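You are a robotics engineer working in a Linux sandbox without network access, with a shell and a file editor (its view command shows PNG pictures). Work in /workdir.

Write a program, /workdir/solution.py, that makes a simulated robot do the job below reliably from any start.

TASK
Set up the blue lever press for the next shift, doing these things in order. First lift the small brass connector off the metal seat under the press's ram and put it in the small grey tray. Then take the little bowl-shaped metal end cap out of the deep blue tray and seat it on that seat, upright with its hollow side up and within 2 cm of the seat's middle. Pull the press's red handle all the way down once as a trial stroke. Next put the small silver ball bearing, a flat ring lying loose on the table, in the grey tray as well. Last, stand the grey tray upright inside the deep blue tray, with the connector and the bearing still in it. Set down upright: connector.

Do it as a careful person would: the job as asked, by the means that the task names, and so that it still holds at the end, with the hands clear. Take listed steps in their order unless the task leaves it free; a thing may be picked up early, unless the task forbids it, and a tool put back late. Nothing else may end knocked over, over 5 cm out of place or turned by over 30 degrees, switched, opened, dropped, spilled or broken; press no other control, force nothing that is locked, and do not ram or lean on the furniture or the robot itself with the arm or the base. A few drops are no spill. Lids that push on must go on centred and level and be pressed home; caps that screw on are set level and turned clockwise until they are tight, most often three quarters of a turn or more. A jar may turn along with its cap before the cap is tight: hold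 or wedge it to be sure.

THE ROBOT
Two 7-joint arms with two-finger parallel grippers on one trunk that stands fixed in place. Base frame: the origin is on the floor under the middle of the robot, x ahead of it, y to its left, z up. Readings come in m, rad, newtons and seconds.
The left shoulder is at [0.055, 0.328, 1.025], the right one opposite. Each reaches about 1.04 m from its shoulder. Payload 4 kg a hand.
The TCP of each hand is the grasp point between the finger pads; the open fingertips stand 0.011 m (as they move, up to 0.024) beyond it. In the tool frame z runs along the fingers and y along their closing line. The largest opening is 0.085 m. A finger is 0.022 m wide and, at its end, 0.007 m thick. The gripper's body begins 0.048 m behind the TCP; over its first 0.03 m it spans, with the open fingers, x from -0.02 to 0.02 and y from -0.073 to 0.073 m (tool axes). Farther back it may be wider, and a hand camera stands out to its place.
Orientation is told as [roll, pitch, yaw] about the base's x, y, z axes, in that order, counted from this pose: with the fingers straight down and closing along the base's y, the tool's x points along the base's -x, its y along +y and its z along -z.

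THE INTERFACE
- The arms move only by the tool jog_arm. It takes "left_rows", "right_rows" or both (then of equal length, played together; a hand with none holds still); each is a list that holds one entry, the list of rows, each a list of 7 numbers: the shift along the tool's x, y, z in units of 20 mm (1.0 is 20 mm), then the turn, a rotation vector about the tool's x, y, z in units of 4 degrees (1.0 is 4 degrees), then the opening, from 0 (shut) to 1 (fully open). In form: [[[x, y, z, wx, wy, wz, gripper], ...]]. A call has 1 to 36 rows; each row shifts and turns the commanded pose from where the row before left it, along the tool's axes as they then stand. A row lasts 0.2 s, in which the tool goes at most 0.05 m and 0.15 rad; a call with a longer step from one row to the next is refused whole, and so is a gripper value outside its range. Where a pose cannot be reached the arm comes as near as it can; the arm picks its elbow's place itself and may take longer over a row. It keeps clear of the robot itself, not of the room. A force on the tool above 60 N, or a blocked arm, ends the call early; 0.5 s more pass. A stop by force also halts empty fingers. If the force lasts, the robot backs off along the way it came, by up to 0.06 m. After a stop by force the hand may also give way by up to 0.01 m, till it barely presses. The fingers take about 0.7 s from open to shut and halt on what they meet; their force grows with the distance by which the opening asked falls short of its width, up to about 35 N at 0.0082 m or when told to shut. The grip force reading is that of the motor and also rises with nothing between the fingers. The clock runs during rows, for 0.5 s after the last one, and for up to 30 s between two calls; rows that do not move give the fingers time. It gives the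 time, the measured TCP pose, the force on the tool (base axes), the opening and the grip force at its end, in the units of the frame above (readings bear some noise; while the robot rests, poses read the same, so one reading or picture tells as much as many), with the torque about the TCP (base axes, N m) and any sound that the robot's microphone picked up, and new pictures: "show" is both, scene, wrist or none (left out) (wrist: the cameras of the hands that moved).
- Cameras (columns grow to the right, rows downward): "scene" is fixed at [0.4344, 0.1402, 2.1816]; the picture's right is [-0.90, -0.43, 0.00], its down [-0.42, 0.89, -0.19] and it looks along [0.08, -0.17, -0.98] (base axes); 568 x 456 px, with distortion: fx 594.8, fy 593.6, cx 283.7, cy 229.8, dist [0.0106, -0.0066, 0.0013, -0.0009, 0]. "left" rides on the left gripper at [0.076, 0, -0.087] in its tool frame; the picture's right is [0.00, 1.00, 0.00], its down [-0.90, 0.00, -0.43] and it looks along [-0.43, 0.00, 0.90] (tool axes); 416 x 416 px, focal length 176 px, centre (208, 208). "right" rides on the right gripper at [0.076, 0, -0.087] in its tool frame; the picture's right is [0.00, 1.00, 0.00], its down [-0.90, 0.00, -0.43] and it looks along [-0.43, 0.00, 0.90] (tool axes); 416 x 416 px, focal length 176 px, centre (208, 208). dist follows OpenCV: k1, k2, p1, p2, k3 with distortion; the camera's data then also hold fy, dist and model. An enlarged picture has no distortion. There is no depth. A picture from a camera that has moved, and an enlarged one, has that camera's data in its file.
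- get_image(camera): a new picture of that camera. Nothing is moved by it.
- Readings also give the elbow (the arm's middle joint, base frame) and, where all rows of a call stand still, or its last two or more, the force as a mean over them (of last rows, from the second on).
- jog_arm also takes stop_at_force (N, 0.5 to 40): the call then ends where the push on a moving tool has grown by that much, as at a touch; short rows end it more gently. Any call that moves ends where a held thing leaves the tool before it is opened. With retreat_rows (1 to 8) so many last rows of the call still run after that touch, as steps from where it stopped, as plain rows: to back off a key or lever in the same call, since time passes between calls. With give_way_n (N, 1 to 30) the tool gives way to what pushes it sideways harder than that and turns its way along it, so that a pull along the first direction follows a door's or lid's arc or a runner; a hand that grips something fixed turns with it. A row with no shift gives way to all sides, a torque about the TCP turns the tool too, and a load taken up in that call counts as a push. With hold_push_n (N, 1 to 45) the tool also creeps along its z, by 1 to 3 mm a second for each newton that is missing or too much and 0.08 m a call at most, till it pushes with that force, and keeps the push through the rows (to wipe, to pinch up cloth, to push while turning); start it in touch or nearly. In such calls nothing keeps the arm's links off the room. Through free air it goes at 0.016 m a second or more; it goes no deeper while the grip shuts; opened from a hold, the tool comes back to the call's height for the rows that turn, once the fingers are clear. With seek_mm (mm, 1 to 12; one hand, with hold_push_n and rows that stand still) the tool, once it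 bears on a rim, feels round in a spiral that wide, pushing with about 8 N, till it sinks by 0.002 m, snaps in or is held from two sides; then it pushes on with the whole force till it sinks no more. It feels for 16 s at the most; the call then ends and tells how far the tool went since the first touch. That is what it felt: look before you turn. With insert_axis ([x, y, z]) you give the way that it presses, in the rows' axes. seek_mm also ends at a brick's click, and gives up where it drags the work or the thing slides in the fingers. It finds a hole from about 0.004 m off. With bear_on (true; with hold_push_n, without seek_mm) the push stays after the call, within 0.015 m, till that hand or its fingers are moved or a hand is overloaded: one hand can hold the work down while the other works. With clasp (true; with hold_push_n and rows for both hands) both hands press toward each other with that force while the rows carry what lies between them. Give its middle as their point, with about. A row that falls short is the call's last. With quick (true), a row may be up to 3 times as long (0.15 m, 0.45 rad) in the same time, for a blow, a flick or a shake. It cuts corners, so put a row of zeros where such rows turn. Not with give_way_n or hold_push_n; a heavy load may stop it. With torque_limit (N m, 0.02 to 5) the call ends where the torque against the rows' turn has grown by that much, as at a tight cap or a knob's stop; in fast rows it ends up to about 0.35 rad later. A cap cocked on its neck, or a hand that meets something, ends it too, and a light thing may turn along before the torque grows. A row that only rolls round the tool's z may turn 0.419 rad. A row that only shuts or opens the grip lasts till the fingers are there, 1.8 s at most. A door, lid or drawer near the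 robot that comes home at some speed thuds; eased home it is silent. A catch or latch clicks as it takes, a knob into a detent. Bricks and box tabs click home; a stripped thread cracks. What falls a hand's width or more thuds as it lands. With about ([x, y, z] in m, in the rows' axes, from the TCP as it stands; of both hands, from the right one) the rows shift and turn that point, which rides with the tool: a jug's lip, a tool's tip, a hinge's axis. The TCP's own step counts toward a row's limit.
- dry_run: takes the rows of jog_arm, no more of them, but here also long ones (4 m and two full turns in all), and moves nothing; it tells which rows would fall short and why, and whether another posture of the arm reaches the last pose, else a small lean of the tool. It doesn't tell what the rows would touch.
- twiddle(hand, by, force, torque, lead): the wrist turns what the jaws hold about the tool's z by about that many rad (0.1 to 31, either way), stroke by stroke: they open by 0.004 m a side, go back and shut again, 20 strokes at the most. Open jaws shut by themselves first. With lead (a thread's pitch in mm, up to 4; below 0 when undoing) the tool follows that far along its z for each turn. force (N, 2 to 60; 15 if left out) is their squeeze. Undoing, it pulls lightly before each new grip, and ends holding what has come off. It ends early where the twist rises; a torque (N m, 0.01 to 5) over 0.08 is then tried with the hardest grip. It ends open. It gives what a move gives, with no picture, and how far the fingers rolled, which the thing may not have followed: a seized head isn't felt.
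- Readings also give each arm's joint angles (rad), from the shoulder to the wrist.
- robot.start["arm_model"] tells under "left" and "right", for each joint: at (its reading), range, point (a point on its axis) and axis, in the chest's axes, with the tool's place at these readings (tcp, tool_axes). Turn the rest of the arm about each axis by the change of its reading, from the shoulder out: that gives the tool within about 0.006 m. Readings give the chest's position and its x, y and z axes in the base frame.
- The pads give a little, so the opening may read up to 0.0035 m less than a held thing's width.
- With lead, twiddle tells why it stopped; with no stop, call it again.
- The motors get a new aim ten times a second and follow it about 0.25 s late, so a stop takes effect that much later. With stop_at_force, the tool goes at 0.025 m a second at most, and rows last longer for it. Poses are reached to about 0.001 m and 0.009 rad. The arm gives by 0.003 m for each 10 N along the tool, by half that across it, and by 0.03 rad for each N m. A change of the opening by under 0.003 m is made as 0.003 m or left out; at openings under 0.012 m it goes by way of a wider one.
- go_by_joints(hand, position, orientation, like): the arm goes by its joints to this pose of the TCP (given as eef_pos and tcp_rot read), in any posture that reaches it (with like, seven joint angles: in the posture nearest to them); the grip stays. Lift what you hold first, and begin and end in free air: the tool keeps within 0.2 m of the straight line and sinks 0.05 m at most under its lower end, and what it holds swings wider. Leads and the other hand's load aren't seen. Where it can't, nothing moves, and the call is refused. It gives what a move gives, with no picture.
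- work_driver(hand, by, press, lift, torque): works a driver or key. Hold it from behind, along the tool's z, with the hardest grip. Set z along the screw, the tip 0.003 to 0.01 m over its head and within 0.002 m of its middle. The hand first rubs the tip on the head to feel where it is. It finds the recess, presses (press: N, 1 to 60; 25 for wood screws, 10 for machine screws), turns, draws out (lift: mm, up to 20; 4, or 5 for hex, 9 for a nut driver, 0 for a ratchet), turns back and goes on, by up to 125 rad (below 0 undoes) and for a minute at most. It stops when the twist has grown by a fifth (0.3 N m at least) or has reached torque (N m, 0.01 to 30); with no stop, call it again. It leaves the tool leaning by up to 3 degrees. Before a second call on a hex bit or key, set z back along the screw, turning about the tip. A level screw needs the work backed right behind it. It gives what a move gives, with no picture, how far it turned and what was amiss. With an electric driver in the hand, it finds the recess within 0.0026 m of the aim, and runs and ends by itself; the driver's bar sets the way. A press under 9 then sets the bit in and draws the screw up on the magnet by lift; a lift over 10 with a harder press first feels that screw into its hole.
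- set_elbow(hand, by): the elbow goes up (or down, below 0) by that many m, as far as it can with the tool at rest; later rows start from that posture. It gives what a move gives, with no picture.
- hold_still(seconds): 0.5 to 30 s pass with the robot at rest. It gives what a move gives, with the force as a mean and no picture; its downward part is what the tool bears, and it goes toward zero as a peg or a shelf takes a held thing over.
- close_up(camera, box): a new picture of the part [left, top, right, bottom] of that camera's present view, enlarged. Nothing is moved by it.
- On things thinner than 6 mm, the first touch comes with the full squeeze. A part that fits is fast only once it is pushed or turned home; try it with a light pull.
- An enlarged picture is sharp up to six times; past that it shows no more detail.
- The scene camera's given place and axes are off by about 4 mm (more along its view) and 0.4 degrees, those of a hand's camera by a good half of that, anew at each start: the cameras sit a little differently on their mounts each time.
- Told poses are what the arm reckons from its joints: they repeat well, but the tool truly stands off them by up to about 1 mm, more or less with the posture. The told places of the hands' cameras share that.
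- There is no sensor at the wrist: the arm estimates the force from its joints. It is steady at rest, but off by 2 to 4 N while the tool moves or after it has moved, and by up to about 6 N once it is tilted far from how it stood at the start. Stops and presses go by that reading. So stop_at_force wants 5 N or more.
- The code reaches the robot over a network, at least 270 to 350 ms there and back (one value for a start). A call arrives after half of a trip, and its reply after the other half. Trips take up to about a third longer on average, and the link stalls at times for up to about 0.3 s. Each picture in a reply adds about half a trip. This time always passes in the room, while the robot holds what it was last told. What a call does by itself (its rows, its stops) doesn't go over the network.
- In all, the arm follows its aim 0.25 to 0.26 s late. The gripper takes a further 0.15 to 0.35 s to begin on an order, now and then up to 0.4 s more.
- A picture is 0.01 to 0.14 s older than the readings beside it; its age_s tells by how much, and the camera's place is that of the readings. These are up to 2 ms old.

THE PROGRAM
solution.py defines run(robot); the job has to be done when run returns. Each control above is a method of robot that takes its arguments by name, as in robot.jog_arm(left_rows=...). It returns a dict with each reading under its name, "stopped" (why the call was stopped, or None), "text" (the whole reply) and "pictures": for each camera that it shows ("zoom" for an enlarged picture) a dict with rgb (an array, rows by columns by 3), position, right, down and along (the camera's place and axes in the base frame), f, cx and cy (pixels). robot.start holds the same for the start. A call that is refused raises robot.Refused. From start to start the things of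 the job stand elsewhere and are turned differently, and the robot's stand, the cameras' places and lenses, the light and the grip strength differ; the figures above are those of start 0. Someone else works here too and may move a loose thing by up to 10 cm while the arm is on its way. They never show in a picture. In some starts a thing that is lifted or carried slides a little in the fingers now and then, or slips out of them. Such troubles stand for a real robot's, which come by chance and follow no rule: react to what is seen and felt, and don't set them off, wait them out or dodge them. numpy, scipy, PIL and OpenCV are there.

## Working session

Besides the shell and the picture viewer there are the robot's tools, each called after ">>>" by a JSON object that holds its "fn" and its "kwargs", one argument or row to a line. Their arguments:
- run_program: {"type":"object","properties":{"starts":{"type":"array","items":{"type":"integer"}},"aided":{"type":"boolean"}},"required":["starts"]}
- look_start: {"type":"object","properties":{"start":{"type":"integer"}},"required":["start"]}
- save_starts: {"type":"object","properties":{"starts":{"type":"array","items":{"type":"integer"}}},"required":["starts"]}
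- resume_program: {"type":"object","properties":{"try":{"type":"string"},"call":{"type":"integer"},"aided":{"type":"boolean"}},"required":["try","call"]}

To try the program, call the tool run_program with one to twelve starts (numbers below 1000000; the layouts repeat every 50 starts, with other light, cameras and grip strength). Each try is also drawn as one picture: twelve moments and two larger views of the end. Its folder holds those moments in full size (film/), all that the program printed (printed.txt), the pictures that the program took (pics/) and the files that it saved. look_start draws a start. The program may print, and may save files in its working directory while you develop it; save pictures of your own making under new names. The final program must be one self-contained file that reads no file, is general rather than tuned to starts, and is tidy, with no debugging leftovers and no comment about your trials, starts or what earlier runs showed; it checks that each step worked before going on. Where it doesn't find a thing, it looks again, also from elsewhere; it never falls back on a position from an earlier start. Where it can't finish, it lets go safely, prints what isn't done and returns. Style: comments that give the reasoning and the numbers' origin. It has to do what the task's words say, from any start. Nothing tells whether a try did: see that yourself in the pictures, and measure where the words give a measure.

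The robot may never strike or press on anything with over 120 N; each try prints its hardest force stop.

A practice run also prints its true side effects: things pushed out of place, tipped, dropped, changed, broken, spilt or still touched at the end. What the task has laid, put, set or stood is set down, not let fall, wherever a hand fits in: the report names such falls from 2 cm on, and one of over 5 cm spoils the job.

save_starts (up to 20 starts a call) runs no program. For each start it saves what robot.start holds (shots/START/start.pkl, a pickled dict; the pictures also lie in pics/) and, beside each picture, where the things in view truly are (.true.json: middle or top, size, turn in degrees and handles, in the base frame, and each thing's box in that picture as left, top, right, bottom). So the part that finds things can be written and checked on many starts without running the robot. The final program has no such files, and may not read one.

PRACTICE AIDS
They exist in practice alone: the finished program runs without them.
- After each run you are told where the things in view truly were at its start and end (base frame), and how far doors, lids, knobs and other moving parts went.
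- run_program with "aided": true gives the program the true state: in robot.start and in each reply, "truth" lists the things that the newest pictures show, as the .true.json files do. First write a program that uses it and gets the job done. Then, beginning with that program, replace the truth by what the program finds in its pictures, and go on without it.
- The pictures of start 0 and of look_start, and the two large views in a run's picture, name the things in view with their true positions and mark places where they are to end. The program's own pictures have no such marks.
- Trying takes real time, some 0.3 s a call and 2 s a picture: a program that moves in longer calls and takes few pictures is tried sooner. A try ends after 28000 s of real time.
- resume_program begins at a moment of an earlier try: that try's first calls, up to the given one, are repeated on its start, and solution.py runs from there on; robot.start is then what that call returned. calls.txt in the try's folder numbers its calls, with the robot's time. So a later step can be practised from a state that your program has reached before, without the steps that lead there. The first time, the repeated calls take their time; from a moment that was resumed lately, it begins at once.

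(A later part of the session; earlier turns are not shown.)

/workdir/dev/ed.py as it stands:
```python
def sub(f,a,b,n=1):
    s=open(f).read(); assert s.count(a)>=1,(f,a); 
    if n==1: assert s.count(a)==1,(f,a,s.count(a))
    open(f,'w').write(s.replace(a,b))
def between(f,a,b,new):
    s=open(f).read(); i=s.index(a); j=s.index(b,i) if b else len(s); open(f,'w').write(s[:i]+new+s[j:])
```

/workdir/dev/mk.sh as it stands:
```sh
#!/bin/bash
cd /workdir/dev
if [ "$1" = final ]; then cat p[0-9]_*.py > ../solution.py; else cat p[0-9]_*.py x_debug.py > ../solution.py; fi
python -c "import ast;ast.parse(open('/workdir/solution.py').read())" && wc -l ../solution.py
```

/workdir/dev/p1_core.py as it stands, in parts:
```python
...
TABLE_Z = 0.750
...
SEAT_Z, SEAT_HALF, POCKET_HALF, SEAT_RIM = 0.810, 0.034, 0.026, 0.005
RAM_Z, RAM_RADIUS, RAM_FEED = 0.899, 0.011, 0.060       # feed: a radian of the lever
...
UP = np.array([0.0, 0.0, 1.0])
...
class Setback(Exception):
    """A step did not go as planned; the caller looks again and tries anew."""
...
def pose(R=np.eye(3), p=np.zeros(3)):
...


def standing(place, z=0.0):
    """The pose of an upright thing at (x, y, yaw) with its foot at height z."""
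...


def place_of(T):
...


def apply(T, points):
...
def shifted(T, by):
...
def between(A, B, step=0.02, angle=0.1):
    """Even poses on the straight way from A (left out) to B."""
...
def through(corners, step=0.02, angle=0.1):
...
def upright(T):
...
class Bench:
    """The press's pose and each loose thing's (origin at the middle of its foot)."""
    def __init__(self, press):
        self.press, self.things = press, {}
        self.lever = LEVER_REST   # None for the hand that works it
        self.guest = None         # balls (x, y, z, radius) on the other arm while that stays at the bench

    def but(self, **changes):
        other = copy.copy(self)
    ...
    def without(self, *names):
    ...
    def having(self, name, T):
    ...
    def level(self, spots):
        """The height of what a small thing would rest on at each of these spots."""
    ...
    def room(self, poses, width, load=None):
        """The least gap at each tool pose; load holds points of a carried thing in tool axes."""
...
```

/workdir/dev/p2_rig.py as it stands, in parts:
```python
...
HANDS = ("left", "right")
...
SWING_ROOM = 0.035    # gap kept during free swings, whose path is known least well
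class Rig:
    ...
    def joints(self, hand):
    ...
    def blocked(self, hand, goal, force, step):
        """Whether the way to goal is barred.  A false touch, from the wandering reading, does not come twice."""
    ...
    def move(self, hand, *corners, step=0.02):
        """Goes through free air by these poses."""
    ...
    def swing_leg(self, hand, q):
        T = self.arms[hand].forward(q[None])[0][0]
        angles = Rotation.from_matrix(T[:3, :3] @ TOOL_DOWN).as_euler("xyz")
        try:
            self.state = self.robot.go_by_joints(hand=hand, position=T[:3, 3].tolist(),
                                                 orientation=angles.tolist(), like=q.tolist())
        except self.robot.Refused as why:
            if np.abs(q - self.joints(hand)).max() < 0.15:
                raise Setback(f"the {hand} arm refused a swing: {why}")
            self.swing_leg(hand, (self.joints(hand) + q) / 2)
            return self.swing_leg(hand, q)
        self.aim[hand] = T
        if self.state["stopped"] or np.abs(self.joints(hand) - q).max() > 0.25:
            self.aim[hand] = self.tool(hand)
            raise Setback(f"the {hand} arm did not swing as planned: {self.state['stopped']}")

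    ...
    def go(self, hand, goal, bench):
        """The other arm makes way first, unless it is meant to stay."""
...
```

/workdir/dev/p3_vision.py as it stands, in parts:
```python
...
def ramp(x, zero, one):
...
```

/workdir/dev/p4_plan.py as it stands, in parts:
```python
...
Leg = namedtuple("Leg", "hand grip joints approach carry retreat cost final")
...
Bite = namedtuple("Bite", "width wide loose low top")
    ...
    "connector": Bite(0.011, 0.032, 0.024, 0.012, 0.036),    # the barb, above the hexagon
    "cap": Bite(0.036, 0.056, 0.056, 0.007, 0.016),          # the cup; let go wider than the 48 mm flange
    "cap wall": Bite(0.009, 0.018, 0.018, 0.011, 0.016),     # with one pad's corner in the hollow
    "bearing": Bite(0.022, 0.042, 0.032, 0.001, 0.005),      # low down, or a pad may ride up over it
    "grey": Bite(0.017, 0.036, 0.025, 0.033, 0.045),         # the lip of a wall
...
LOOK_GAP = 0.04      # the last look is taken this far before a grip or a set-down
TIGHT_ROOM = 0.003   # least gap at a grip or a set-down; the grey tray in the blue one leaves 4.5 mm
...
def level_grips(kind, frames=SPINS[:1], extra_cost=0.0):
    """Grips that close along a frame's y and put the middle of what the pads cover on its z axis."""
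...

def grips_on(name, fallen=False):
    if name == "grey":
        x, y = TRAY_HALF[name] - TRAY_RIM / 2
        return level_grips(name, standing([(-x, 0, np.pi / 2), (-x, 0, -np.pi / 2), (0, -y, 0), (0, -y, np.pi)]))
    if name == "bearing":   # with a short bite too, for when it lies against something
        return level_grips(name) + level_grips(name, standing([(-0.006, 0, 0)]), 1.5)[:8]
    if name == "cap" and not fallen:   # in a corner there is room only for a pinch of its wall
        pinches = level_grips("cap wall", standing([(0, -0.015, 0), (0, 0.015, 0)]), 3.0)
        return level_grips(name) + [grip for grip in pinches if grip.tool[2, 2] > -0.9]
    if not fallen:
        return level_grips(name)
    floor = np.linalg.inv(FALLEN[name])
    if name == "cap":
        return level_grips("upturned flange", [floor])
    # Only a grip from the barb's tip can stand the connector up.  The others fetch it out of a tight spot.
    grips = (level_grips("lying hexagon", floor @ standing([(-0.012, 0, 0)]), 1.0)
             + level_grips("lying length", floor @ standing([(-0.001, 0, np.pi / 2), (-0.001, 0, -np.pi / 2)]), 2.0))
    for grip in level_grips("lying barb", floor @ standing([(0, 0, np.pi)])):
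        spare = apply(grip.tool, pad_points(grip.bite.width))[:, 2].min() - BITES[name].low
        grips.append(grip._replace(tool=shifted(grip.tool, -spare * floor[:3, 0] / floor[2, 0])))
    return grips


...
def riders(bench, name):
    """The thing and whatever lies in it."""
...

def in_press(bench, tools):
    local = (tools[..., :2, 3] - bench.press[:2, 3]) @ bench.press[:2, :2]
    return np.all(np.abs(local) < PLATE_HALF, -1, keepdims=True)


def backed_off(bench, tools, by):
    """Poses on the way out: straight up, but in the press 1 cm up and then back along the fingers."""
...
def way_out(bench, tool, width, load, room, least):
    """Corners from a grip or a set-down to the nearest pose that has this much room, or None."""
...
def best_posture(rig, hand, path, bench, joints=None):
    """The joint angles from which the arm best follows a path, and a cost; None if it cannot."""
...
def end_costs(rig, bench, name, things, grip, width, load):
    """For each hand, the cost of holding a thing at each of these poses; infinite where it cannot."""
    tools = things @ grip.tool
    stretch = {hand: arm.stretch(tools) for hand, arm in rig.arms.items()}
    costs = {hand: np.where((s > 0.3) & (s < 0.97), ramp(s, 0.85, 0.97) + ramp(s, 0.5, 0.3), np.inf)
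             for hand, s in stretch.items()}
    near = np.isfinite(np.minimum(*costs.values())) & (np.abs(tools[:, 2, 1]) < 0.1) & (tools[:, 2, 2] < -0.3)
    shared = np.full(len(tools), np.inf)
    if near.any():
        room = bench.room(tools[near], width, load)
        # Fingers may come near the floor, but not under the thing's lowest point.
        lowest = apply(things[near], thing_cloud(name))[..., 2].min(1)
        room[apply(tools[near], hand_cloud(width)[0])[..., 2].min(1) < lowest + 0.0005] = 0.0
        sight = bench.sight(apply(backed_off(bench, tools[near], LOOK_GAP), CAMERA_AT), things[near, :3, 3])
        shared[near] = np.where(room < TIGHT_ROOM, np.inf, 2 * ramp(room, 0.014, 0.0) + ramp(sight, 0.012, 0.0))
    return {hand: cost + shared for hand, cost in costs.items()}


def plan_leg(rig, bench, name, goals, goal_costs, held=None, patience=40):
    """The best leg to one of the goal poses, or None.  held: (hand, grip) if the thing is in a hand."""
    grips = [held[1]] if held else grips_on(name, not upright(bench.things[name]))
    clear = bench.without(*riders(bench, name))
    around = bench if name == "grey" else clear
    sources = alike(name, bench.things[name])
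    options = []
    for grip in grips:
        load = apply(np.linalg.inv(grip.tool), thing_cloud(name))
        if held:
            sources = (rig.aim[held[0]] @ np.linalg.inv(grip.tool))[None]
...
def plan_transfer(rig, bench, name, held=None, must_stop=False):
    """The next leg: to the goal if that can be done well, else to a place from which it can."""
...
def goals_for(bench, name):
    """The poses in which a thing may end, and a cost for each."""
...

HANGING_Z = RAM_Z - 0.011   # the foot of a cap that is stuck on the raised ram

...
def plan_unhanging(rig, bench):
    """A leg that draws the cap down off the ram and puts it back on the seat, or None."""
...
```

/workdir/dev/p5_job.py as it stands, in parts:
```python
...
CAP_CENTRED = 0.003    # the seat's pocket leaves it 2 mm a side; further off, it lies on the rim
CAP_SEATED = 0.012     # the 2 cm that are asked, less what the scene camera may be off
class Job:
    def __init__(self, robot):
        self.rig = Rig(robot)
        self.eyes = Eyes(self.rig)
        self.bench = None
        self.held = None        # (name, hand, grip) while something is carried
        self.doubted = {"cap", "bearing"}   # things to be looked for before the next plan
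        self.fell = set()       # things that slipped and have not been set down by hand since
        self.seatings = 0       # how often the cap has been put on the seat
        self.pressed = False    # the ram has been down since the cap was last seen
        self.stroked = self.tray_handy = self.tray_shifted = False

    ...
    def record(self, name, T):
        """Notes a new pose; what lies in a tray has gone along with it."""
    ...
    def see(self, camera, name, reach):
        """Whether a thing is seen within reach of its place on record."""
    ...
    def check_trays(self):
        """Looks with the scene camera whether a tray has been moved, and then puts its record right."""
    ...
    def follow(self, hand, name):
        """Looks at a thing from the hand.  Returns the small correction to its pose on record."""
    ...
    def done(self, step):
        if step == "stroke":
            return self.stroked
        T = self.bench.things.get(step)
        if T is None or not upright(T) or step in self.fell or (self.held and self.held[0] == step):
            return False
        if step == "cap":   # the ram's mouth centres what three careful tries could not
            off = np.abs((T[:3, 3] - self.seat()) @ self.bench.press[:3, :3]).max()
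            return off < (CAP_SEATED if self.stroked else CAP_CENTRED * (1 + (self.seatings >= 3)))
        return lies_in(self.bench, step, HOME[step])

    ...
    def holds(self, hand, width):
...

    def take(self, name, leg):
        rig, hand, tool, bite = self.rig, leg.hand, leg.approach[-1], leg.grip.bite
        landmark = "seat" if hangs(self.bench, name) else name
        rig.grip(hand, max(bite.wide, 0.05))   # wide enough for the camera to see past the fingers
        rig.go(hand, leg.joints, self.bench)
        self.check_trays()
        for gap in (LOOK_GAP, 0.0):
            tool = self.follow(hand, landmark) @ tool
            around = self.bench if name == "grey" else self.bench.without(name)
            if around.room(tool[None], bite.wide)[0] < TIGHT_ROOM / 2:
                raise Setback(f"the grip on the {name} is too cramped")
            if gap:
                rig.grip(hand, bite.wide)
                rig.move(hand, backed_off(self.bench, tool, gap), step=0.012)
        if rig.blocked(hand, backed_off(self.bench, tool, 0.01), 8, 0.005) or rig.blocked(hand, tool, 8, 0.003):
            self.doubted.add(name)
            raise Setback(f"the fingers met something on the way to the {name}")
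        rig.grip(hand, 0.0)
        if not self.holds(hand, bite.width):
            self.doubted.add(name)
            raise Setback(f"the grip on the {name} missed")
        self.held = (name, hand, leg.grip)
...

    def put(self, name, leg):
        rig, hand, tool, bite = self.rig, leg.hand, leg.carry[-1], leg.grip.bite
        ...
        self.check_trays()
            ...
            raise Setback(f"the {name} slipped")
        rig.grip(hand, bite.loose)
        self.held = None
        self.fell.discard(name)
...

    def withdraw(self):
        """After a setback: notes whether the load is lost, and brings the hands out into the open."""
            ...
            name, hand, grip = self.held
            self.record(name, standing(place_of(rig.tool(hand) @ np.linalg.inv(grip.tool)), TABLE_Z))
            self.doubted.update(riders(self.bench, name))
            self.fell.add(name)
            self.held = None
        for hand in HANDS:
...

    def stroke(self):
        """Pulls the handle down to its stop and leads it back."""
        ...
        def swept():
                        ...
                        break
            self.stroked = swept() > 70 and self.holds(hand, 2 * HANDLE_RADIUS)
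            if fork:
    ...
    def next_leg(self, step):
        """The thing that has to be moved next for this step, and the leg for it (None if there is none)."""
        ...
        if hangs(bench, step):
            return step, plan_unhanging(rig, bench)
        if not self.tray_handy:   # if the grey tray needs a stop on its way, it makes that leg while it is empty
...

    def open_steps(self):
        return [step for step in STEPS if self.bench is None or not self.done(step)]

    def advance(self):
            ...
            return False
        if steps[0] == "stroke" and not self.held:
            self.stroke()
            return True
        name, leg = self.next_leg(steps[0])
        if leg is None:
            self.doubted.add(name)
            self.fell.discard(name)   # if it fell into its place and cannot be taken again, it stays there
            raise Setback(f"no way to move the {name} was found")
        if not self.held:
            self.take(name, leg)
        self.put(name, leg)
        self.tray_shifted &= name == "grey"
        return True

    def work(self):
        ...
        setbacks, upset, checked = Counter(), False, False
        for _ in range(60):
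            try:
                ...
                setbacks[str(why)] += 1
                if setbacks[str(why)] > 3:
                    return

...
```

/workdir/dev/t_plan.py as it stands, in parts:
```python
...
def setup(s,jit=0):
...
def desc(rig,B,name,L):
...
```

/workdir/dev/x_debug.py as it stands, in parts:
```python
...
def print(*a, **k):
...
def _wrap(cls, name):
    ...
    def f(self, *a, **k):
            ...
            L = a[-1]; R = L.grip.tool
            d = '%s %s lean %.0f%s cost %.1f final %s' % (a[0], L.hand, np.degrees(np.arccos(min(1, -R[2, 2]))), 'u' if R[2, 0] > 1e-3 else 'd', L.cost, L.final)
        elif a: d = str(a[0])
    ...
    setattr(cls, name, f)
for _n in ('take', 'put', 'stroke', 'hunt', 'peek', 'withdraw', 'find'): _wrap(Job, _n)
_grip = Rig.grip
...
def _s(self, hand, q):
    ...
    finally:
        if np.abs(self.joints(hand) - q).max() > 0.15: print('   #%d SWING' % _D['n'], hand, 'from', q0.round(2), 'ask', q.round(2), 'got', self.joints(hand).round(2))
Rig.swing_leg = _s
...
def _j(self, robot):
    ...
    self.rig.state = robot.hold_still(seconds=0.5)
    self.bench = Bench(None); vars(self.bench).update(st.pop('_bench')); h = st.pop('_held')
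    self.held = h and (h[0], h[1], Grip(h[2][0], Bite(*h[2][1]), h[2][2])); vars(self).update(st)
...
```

```bash
cd /workdir/dev && mkdir -p bak3 && cp p[0-9]_*.py bak3/ && cat > /tmp/e1.py <<'EOF'
from ed import *
sub('p4_plan.py','''    "cap": Bite(0.036, 0.056, 0.056, 0.007, 0.016),          # the cup; let go wider than the 48 mm flange
    "cap wall": Bite(0.009, 0.018, 0.018, 0.011, 0.016),     # with one pad's corner in the hollow
''','''    "cap": Bite(0.048, 0.058, 0.058, 0.001, 0.007),          # the flange; the cup tapers and squeezes out
    "cap wall": Bite(0.009, 0.018, 0.018, 0.011, 0.016),     # with one pad's corner in the hollow
    "cap in the pocket": Bite(0.037, 0.056, 0.056, 0.007, 0.016),    # the cup, as the rim hides the flange
    "cap on the rim": Bite(0.049, 0.080, 0.070, 0.006, 0.012),       # pushed, not held
''')
sub('p4_plan.py','''def grips_on(name, fallen=False):
    if name == "grey":''','''def grips_on(bench, name):
    fallen = not upright(bench.things[name])
    if name == "grey":''')
sub('p4_plan.py','''    if name == "cap" and not fallen:   # in a corner''','''    if name == "cap" and not fallen and off_seat(bench) < SEAT_HALF:
        return level_grips("cap in the pocket")
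    if name == "cap" and not fallen:   # in a corner''')
sub('p4_plan.py','grips_on(name, not upright(bench.things[name]))','grips_on(bench, name)')
sub('p4_plan.py','''def in_press(bench, tools):''','''def off_seat(bench):
    """How far the cap is from the middle of the seat's square pocket, along either of its sides."""
    return np.abs(apply(np.linalg.inv(bench.press), bench.things["cap"][:3, 3])[:2]).max()


def in_press(bench, tools):''')
between('p4_plan.py','HANGING_Z = RAM_Z',None,'''HANGING_Z = RAM_Z - 0.013   # the foot of a cap that is stuck on the raised ram


def hangs(bench, name):
    return name == "cap" and bench.things[name][2, 3] > (SEAT_Z + HANGING_Z) / 2


def plan_reseating(rig, bench):
    """A leg for a cap that is over the seat but not in its pocket, or None.

    A cap that is stuck on the ram is drawn down off it.  One that lies on the pocket's
    rim is pushed in by jaws that close about the seat's middle, along the way it has to go.
    """
    hanging, clear, seats = hangs(bench, "cap"), bench.without("cap"), goals_for(bench, "cap")[0]
    rise = hanging * (HANGING_Z - SEAT_Z) * UP
    askew = 0.0 if hanging else 600 * np.abs(seats[:, :2, 0] @ (bench.things["cap"] - bench.press)[:2, 3])
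    options = []
    for grip in level_grips("cap" if hanging else "cap on the rim"):
        high, low = (end_costs(rig, clear, "cap", shifted(seats, by), grip, grip.bite.wide, None) for by in (rise, 0.0))
        options += [(cost, hand, grip, seat @ grip.tool) for hand in HANDS
                    for cost, seat in zip(grip.cost + askew + high[hand] + low[hand], seats) if np.isfinite(cost)]
    for cost, hand, grip, put in sorted(options, key=lambda option: option[0])[:60]:
        take = shifted(put, rise)
        approach = way_out(clear, take, grip.bite.wide, None, SWING_ROOM + 0.01, 0.10)
        retreat = way_out(clear, put, grip.bite.loose, None, SWING_ROOM + 0.01, 0.10)
        if approach and retreat:
            approach = [*approach[::-1], take]
            carry = [shifted(put, 0.7 * rise), backed_off(bench, put, LOOK_GAP), backed_off(bench, put, 0.01), put]
            posture = best_posture(rig, hand, through(approach + carry + retreat, 0.04, 0.15), clear)
            if posture:
                return Leg(hand, grip, posture[0], approach, carry, retreat, cost, True)
    return None
''')
# a grip that failed is shunned
sub('p1_core.py','''while that stays at the bench
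''','''while that stays at the bench
        self.spurned = []         # tool poses at which a grip has failed
''')
sub('p4_plan.py','''2 * ramp(room, 0.014, 0.0) + ramp(sight, 0.012, 0.0))
''','''2 * ramp(room, 0.014, 0.0) + ramp(sight, 0.012, 0.0))
    for T in bench.spurned:   # a grip within 2 cm and 25 degrees of one that failed is likely to fail too
        shared += 2 * ((np.linalg.norm(tools[:, :3, 3] - T[:3, 3], axis=1) < 0.02)
                       & ((tools[:, :3, :3] * T[:3, :3]).sum((1, 2)) > 1 + 2 * np.cos(np.radians(25))))
''')
sub('p2_rig.py','np.abs(self.joints(hand) - q).max() > 0.25:','np.abs(self.joints(hand) - q).max() > 0.5:')

# job
sub('p5_job.py','''        if step == "cap":   # the ram's mouth centres what three careful tries could not
            off = np.abs((T[:3, 3] - self.seat()) @ self.bench.press[:3, :3]).max()
            return off < (CAP_SEATED if self.stroked else CAP_CENTRED * (1 + (self.seatings >= 3)))
''','''        if step == "cap":   # a cap that three pushes have not centred is left where it is
            within = CAP_SEATED if self.stroked or self.pushes >= 3 else CAP_CENTRED
            return off_seat(self.bench) < within and not hangs(self.bench, step)
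''')
sub('p5_job.py','''        self.seatings = 0       # how often the cap has been put on the seat
''','''        self.pushes = 0         # how often the cap has been pushed toward the seat's middle
''')
between('p5_job.py','    def take(self, name, leg):','    def put(self','''    def reach_for(self, name, leg, landmark):
        """Brings the open fingers round a thing, with a look at the landmark from afar and one from near by."""
        rig, hand, tool, bite = self.rig, leg.hand, leg.approach[-1], leg.grip.bite
        rig.grip(hand, max(bite.wide, 0.05))   # wide enough for the camera to see past the fingers
        rig.go(hand, leg.joints, self.bench)
        self.check_trays()
        for gap in (LOOK_GAP, 0.0):
            tool = self.follow(hand, landmark) @ tool
            around = self.bench if name == "grey" else self.bench.without(name)
            if around.room(tool[None], bite.wide)[0] < TIGHT_ROOM / 2:
                raise Setback(f"the grip on the {name} is too cramped")
            if gap:
                rig.grip(hand, bite.wide)
                rig.move(hand, backed_off(self.bench, tool, gap), step=0.012)
        if rig.blocked(hand, backed_off(self.bench, tool, 0.01), 8, 0.005) or rig.blocked(hand, tool, 8, 0.003):
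            self.give_up_grip(name, tool, f"the fingers met something on the way to the {name}")
        return tool

    def give_up_grip(self, name, tool, why):
        self.doubted.add(name)
        self.bench.spurned.append(tool)
        raise Setback(why)

    def take(self, name, leg):
        rig, hand = self.rig, leg.hand
        tool = self.reach_for(name, leg, "seat" if hangs(self.bench, name) else name)
        rig.grip(hand, 0.0)
        if not self.holds(hand, leg.grip.bite.width):
            self.give_up_grip(name, tool, f"the grip on the {name} missed")
        self.held = (name, hand, leg.grip)
        if name == "grey":   # the grip says which of its two like ends is which
            self.bench.things[name] = tool @ np.linalg.inv(leg.grip.tool)
        rig.move(hand, shifted(rig.aim[hand], leg.carry[0][:3, 3] - leg.approach[-1][:3, 3]), step=0.003)

''')
between('p5_job.py','''        rig.grip(hand, bite.loose)
        self.held = None''','    def withdraw(self):','''        self.let_go(name, leg, goal)

    def let_go(self, name, leg, T):
        """Leaves a thing at the pose T, and looks whether it has stayed there."""
        rig, hand = self.rig, leg.hand
        rig.grip(hand, leg.grip.bite.loose)
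        self.held = None
        self.fell.discard(name)
        self.record(name, T)
        self.doubted.update(riders(self.bench, name))
        drift = rig.aim[hand][:3, 3] - leg.carry[-1][:3, 3]
        rig.move(hand, *[shifted(corner, drift) for corner in leg.retreat], step=0.012)
        rig.grip(hand, 0.07)   # so that the camera sees past the fingers
        if name == "cap" and leg.final:
            self.follow(hand, "seat")
        self.doubted -= {n for n in riders(self.bench, name) if self.see(hand, n, 0.025)}

    def centre_cap(self):
        self.pushes += 1
        leg = plan_reseating(self.rig, self.bench)
        if leg is None:
            raise Setback("no way to centre the cap was found")
        self.reach_for("cap", leg, "seat")
        self.rig.grip(leg.hand, leg.grip.bite.width)
        self.let_go("cap", leg, pose(p=self.seat()))

''')
sub('p5_job.py','''            self.record(name, standing(place_of(rig.tool(hand) @ np.linalg.inv(grip.tool)), TABLE_Z))
            self.doubted.update(riders(self.bench, name))
            self.fell.add(name)
''','''            T = rig.tool(hand) @ np.linalg.inv(grip.tool)
            floor = self.around(name).level(T[None, :2, 3])[0]
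            self.record(name, standing(place_of(T), floor))
            self.doubted.update(riders(self.bench, name))
            if T[2, 3] > floor + 0.015:   # even if it has fallen into its place, it is set down again by hand
                self.fell.add(name)
''')
sub('p5_job.py','return step, plan_unhanging(rig, bench)','return step, plan_reseating(rig, bench)')
sub('p5_job.py','''        if steps[0] == "stroke" and not self.held:
            self.stroke()
            return True
        name, leg = self.next_leg(steps[0])
        if leg is None:
            self.doubted.add(name)
            self.fell.discard(name)   # if it fell into its place and cannot be taken again, it stays there
            raise Setback(f"no way to move the {name} was found")
        if not self.held:
            self.take(name, leg)
        self.put(name, leg)
        self.tray_shifted &= name == "grey"
        return True
''','''        if steps[0] == "stroke" and not self.held:
            self.stroke()
        elif steps[0] == "cap" and self.cap_on_rim():
            self.centre_cap()
        else:
            self.transfer(*self.next_leg(steps[0]))
        return True
''')
sub('p5_job.py','''    def open_steps(self):''','''    def transfer(self, name, leg):
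        if leg is None:
            self.doubted.add(name)
            self.fell.discard(name)   # if it fell into its place and cannot be taken again, it stays there
            raise Setback(f"no way to move the {name} was found")
        if not self.held:
            self.take(name, leg)
        self.put(name, leg)
        self.tray_shifted &= name == "grey"

    def cap_on_rim(self):
        """Whether a push will do; jaws that are 80 mm apart fit round a flange that is 15 mm off."""
        return (not self.held and "cap" not in self.fell and self.pushes < 3 and upright(self.bench.things["cap"])
                and not hangs(self.bench, "cap") and off_seat(self.bench) < 0.015)

    def open_steps(self):''')
sub('p5_job.py','if setbacks[str(why)] > 3:','if setbacks[str(why)] > 5:')
sub('p5_job.py','for _ in range(60):','for _ in range(80):')
sub('x_debug.py',"for _n in ('take', 'put',","for _n in ('centre_cap', 'take', 'put',")
sub('x_debug.py',"if np.abs(self.joints(hand) - q).max() > 0.15: print","if np.abs(self.joints(hand) - q).max() > 0.35: print")
sub('x_debug.py',"d = '%s %s lean","d = '%s w%.0f %s lean")
sub('x_debug.py',"% (a[0], L.hand,","% (a[0], L.grip.bite.width * 1e3, L.hand,")
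sub('x_debug.py',"self.bench = Bench(None); vars(self.bench).update(st.pop('_bench'))","self.pushes = 0; self.bench = Bench(None); vars(self.bench).update(st.pop('_bench'))")
EOF
python /tmp/e1.py 2>&1 || (cd /workdir/dev && PYTHONPATH=. python /tmp/e1.py); ./mk.sh; cat t_plan.py; grep -n "spurned" p*.py
```

```text
Traceback (most recent call last):
  File "/tmp/e1.py", line 1, in <module>
    from ed import *
ModuleNotFoundError: No module named 'ed'
2024 ../solution.py
from load import *
class Fake:
    def __init__(s,st): s.start=dict(st)
def setup(s,jit=0):
    T=truth(s); rig=Rig(Fake(start(s)))
    for h in HANDS: rig.state[h+'_joint angles']=rig.parked[h]
    z=dict(connector=SEAT_Z,blue=.75,grey=.75,cap=.757,bearing=.75)
    B=Bench(standing(T['press'])); B.things={n:standing(T[n],z[n]) for n in z}
    return rig,B
def desc(rig,B,name,L):
    R=L.grip.tool; lean=np.degrees(np.arccos(-R[2,2])); up=(R[2,0]>1e-3)
    clear=B.without(*riders(B,name)); load=apply(np.linalg.inv(R),thing_cloud(name))
    r1=clear.room(L.approach[-1][None],JAWS[name][1])[0]; r2=clear.room(L.carry[-1][None],JAWS[name][2],load)[0]
    return '%s%s %s%2.0f%s c%.1f r%.0f/%.0f'%(name[:4],'' if L.final else '*',L.hand[0],lean,'u' if up else 'd',L.cost,r1*1e3,r2*1e3)
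def simulate(s,rig,B,routes=False):
    o='%2d'%s; t00=time.time()
    for name in ['fetch','connector','cap','handle','bearing','grey']:
        t0=time.time()
        try:
            if name=='fetch':
                L=plan_transfer(rig,B.without('cap'),'grey',*goals_for(B,'grey'))
                if not L.final: o+=' | '+desc(rig,B,'grey',L); B=B.having('grey',L.carry[-1]@np.linalg.inv(L.grip.tool))
                continue
            if name=='handle':
                _,h,q,st=plan_stroke(rig,B); o+=' | H %s %.0f %.1fs'%(h[0],np.degrees(np.arctan2(st[0][1],st[0][0])),time.time()-t0); continue
            for k in range(3):
                L=plan_transfer(rig,B,name,*goals_for(B,name)); o+=' | '+desc(rig,B,name,L)+' %.0fs'%(time.time()-t0); t0=time.time()
                new=L.carry[-1]@np.linalg.inv(L.grip.tool); D=new@np.linalg.inv(L.approach[-1]@np.linalg.inv(L.grip.tool))
                for n in riders(B,name): B=B.having(n,D@B.things[n])
                if L.final: break
        except Setback as e: o+=' | FAIL %s %.0fs'%(name,time.time()-t0); B=B.without(name) if name!='grey' else B
    print(o,flush=True); return B
if __name__=='__main__':
    for s in map(int,sys.argv[1:]): simulate(s,*setup(s))
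p1_core.py:348:        self.spurned = []         # tool poses at which a grip has failed
p4_plan.py:172:    for T in bench.spurned:   # a grip within 2 cm and 25 degrees of one that failed is likely to fail too
p5_job.py:240:        self.bench.spurned.append(tool)
```

```bash
cd /workdir/dev && python - <<'EOF'
from ed import *
sub('p5_job.py','self.stroked = swept() > 70 and','self.stroked = swept() > 73 and')
between('t_plan.py','def desc(',None,'''def desc(name,L):
    if L is None: return name+' NONE'
    R=L.grip.tool
    return '%s%s w%.0f %s%2.0f%s c%.1f'%(name[:4],'' if L.final else '*',L.grip.bite.width*1e3,L.hand[0],np.degrees(np.arccos(min(1,-R[2,2]))),'u' if R[2,0]>1e-3 else 'd',L.cost)
def simulate(s,rig,B):
    o='%2d'%s; B=B.without('connector'); B.things['cap']=pose(B.press[:3,:3],B.things['cap'][:3,3])
    for k in range(3):
        t0=time.time(); L=plan_transfer(rig,B,'cap'); o+=' | '+desc('cap',L)+' %.0fs'%(time.time()-t0)
        if L is None: break
        B=B.having('cap',L.carry[-1]@np.linalg.inv(L.grip.tool))
        if L.final: break
    for off in ((0.005,0,0),(0,0.005,0),(0,0,HANGING_Z-SEAT_Z)):
        L=plan_reseating(rig,B.having('cap',B.press@pose(p=np.add(off,SEAT_Z*UP)))); o+=' | '+desc('re',L)
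        if L: o+=' h%.0f'%np.degrees(np.arccos(abs(L.carry[-1][:3,1]@B.press[:3,1])))
    print(o,flush=True); return B
if __name__=='__main__':
    for s in map(int,sys.argv[1:]): simulate(s,*setup(s))
''')
EOF
./mk.sh; cat load.py | head -30; nproc; ls ../shots | wc -l; seq 0 29 | xargs -P 8 -n 4 python t_plan.py 2>&1 | sort -n
```

```text
2024 ../solution.py
import sys,os
sys.path.insert(0,'/workdir/dev')
import glob as _g
for _f in sorted(_g.glob('/workdir/dev/p[0-9]_*.py')): exec(compile(open(_f).read(),_f,'exec'))
import time,pickle
from truth import start,truth
from grid import show
np.set_printoptions(precision=3,suppress=True,linewidth=220)
def draw(view,name,T,im=None,k=1):
    if im is None: im=cv2.resize(np.uint8(view.rgb*(0.5+0.5*view.open[...,None])),None,fx=k,fy=k,interpolation=cv2.INTER_CUBIC)
    if T is not None:
        for l,f,at,out in edges_of(name,view,T):
            for p in view.pixels(apply(T,at)): cv2.circle(im,tuple(np.int32(np.round((p+0.5)*k-0.5))),1,(255,0,255) if l=='rgb' else (255,255,0),-1)
    return im
2
30
 0 | cap* w48 r10u c4.0 5s | cap w48 r55u c1.0 1s | re w49 r60u c2.9 h40 | re w49 r65u c0.7 h0 | re w48 l65u c1.2 h30
 1 | cap* w48 r10u c5.0 12s | cap w48 r60u c2.0 4s | re w49 r55u c2.9 h40 | re w49 r55u c0.6 h0 | re w48 r65u c1.2 h40
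 2 | cap* w48 r20u c4.0 5s | cap w48 r55u c1.0 2s | re w49 r55u c2.9 h40 | re w49 r55u c1.1 h10 | re w48 r65u c1.2 h40
 3 | cap* w48 l10u c4.1 5s | cap w48 r55u c1.1 1s | re w49 r55u c2.9 h40 | re w49 r55u c1.1 h10 | re w48 r65u c1.2 h40
 4 | cap* w48 r10u c4.4 6s | cap w48 r55u c1.4 2s | re w49 r55u c2.9 h40 | re w49 r55u c1.1 h10 | re w48 r65u c1.2 h40
 5 | cap* w48 r10u c4.0 5s | cap w48 r55u c1.0 2s | re w49 r55u c2.9 h40 | re w49 r55u c0.6 h0 | re w48 r65u c1.2 h40
 6 | cap* w48 r10u c4.1 4s | cap w48 r55u c1.1 2s | re w49 r55u c2.9 h40 | re w49 r60u c1.7 h20 | re w48 r60u c1.3 h30
 7 | cap* w48 r40u c5.4 10s | cap w48 r55u c0.9 1s | re w49 r60u c2.9 h40 | re w49 r65u c0.7 h0 | re w48 l65u c1.2 h30
 8 | cap* w48 r10u c4.2 6s | cap w48 r55u c1.2 2s | re w49 r55u c2.9 h40 | re w49 r55u c1.1 h10 | re w48 r65u c1.2 h40
 9 | cap* w48 r10u c4.5 10s | cap w48 r55u c1.5 2s | re w49 r55u c2.9 h40 | re w49 r60u c1.1 h10 | re w48 r65u c1.2 h40
10 | cap* w48 r10u c4.0 5s | cap w48 r55u c1.0 2s | re w49 r55u c2.9 h40 | re w49 r55u c1.1 h10 | re w48 r65u c1.2 h40
11 | cap* w48 r20u c5.1 10s | cap w48 r55u c2.1 1s | re w49 r50u c5.6 h50 | re w49 r50u c5.4 h40 | re NONE
12 | cap* w48 r10u c4.5 11s | cap w48 r55u c1.5 3s | re w49 r55u c2.9 h40 | re w49 r55u c1.1 h10 | re w48 r65u c1.2 h40
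13 | cap* w48 r10u c6.7 17s | cap w48 r50u c3.7 2s | re w49 r55u c2.9 h40 | re w49 r55u c0.6 h0 | re w48 r65u c1.2 h40
14 | cap* w48 l10u c4.5 9s | cap w48 l55u c1.5 1s | re w49 r55u c2.9 h40 | re w49 r55u c1.1 h10 | re w48 r65u c1.2 h40
15 | cap* w48 l10u c4.0 2s | cap w48 l55u c1.0 1s | re w49 l55u c2.9 h40 | re w49 l55u c0.6 h0 | re w48 l65u c1.2 h40
16 | cap* w48 r10u c4.1 6s | cap w48 r55u c1.1 2s | re w49 r55u c2.9 h40 | re w49 r55u c1.1 h10 | re w48 r65u c1.2 h40
17 | cap* w48 r10u c4.1 5s | cap w48 r55u c1.1 2s | re w49 r55u c2.9 h40 | re w49 r55u c1.1 h10 | re w48 r65u c1.2 h40
18 | cap* w48 l20u c5.3 22s | cap w48 l55u c1.0 2s | re w49 l55u c2.9 h40 | re w49 l55u c0.6 h0 | re w48 l65u c1.2 h30
19 | cap* w48 r20u c4.4 5s | cap w48 r55u c1.4 1s | re w49 r55u c2.9 h40 | re w49 r55u c1.1 h10 | re w48 r65u c1.2 h40
20 | cap* w48 r10u c4.3 5s | cap w48 r55u c1.3 2s | re w49 r55u c3.2 h40 | re w49 r60u c1.1 h10 | re w48 r60u c1.4 h10
21 | cap* w48 r10u c4.6 12s | cap w48 r55u c1.6 2s | re w49 r55u c2.9 h40 | re w49 r55u c1.1 h10 | re w48 r65u c1.2 h40
22 | cap* w48 l10u c4.2 5s | cap w48 r55u c1.2 1s | re w49 r55u c2.9 h40 | re w49 r55u c1.1 h10 | re w48 r65u c1.2 h40
23 | cap* w48 l10u c4.7 17s | cap w48 l55u c1.7 1s | re w49 r55u c2.9 h40 | re w49 r55u c1.1 h10 | re w48 r65u c1.2 h40
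24 | cap* w48 r20u c4.7 17s | cap w48 r60u c1.7 3s | re w49 r55u c2.9 h40 | re w49 r55u c1.1 h10 | re w48 r60u c1.3 h20
25 | cap* w48 r10u c4.4 18s | cap w48 r55u c1.4 2s | re w49 r55u c2.9 h40 | re w49 r55u c1.1 h10 | re w48 r65u c1.2 h40
26 | cap* w48 r10u c4.2 3s | cap w48 r55u c1.2 1s | re w49 r55u c2.9 h40 | re w49 r55u c0.6 h0 | re w48 r65u c1.2 h40
27 | cap* w48 r10u c4.9 5s | cap w48 r55u c1.9 0s | re w49 r55u c2.9 h40 | re w49 r55u c0.6 h0 | re w48 r65u c1.2 h40
28 | cap* w48 l10u c4.0 5s | cap w48 r55u c1.0 2s | re w49 r55u c2.9 h40 | re w49 r55u c0.6 h0 | re w48 r65u c1.2 h40
29 | cap* w48 l10u c4.1 35s | cap w48 r55u c1.1 1s | re w49 r55u c2.9 h40 | re w49 r65u c1.7 h20 | re w48 r65u c1.2 h40
```

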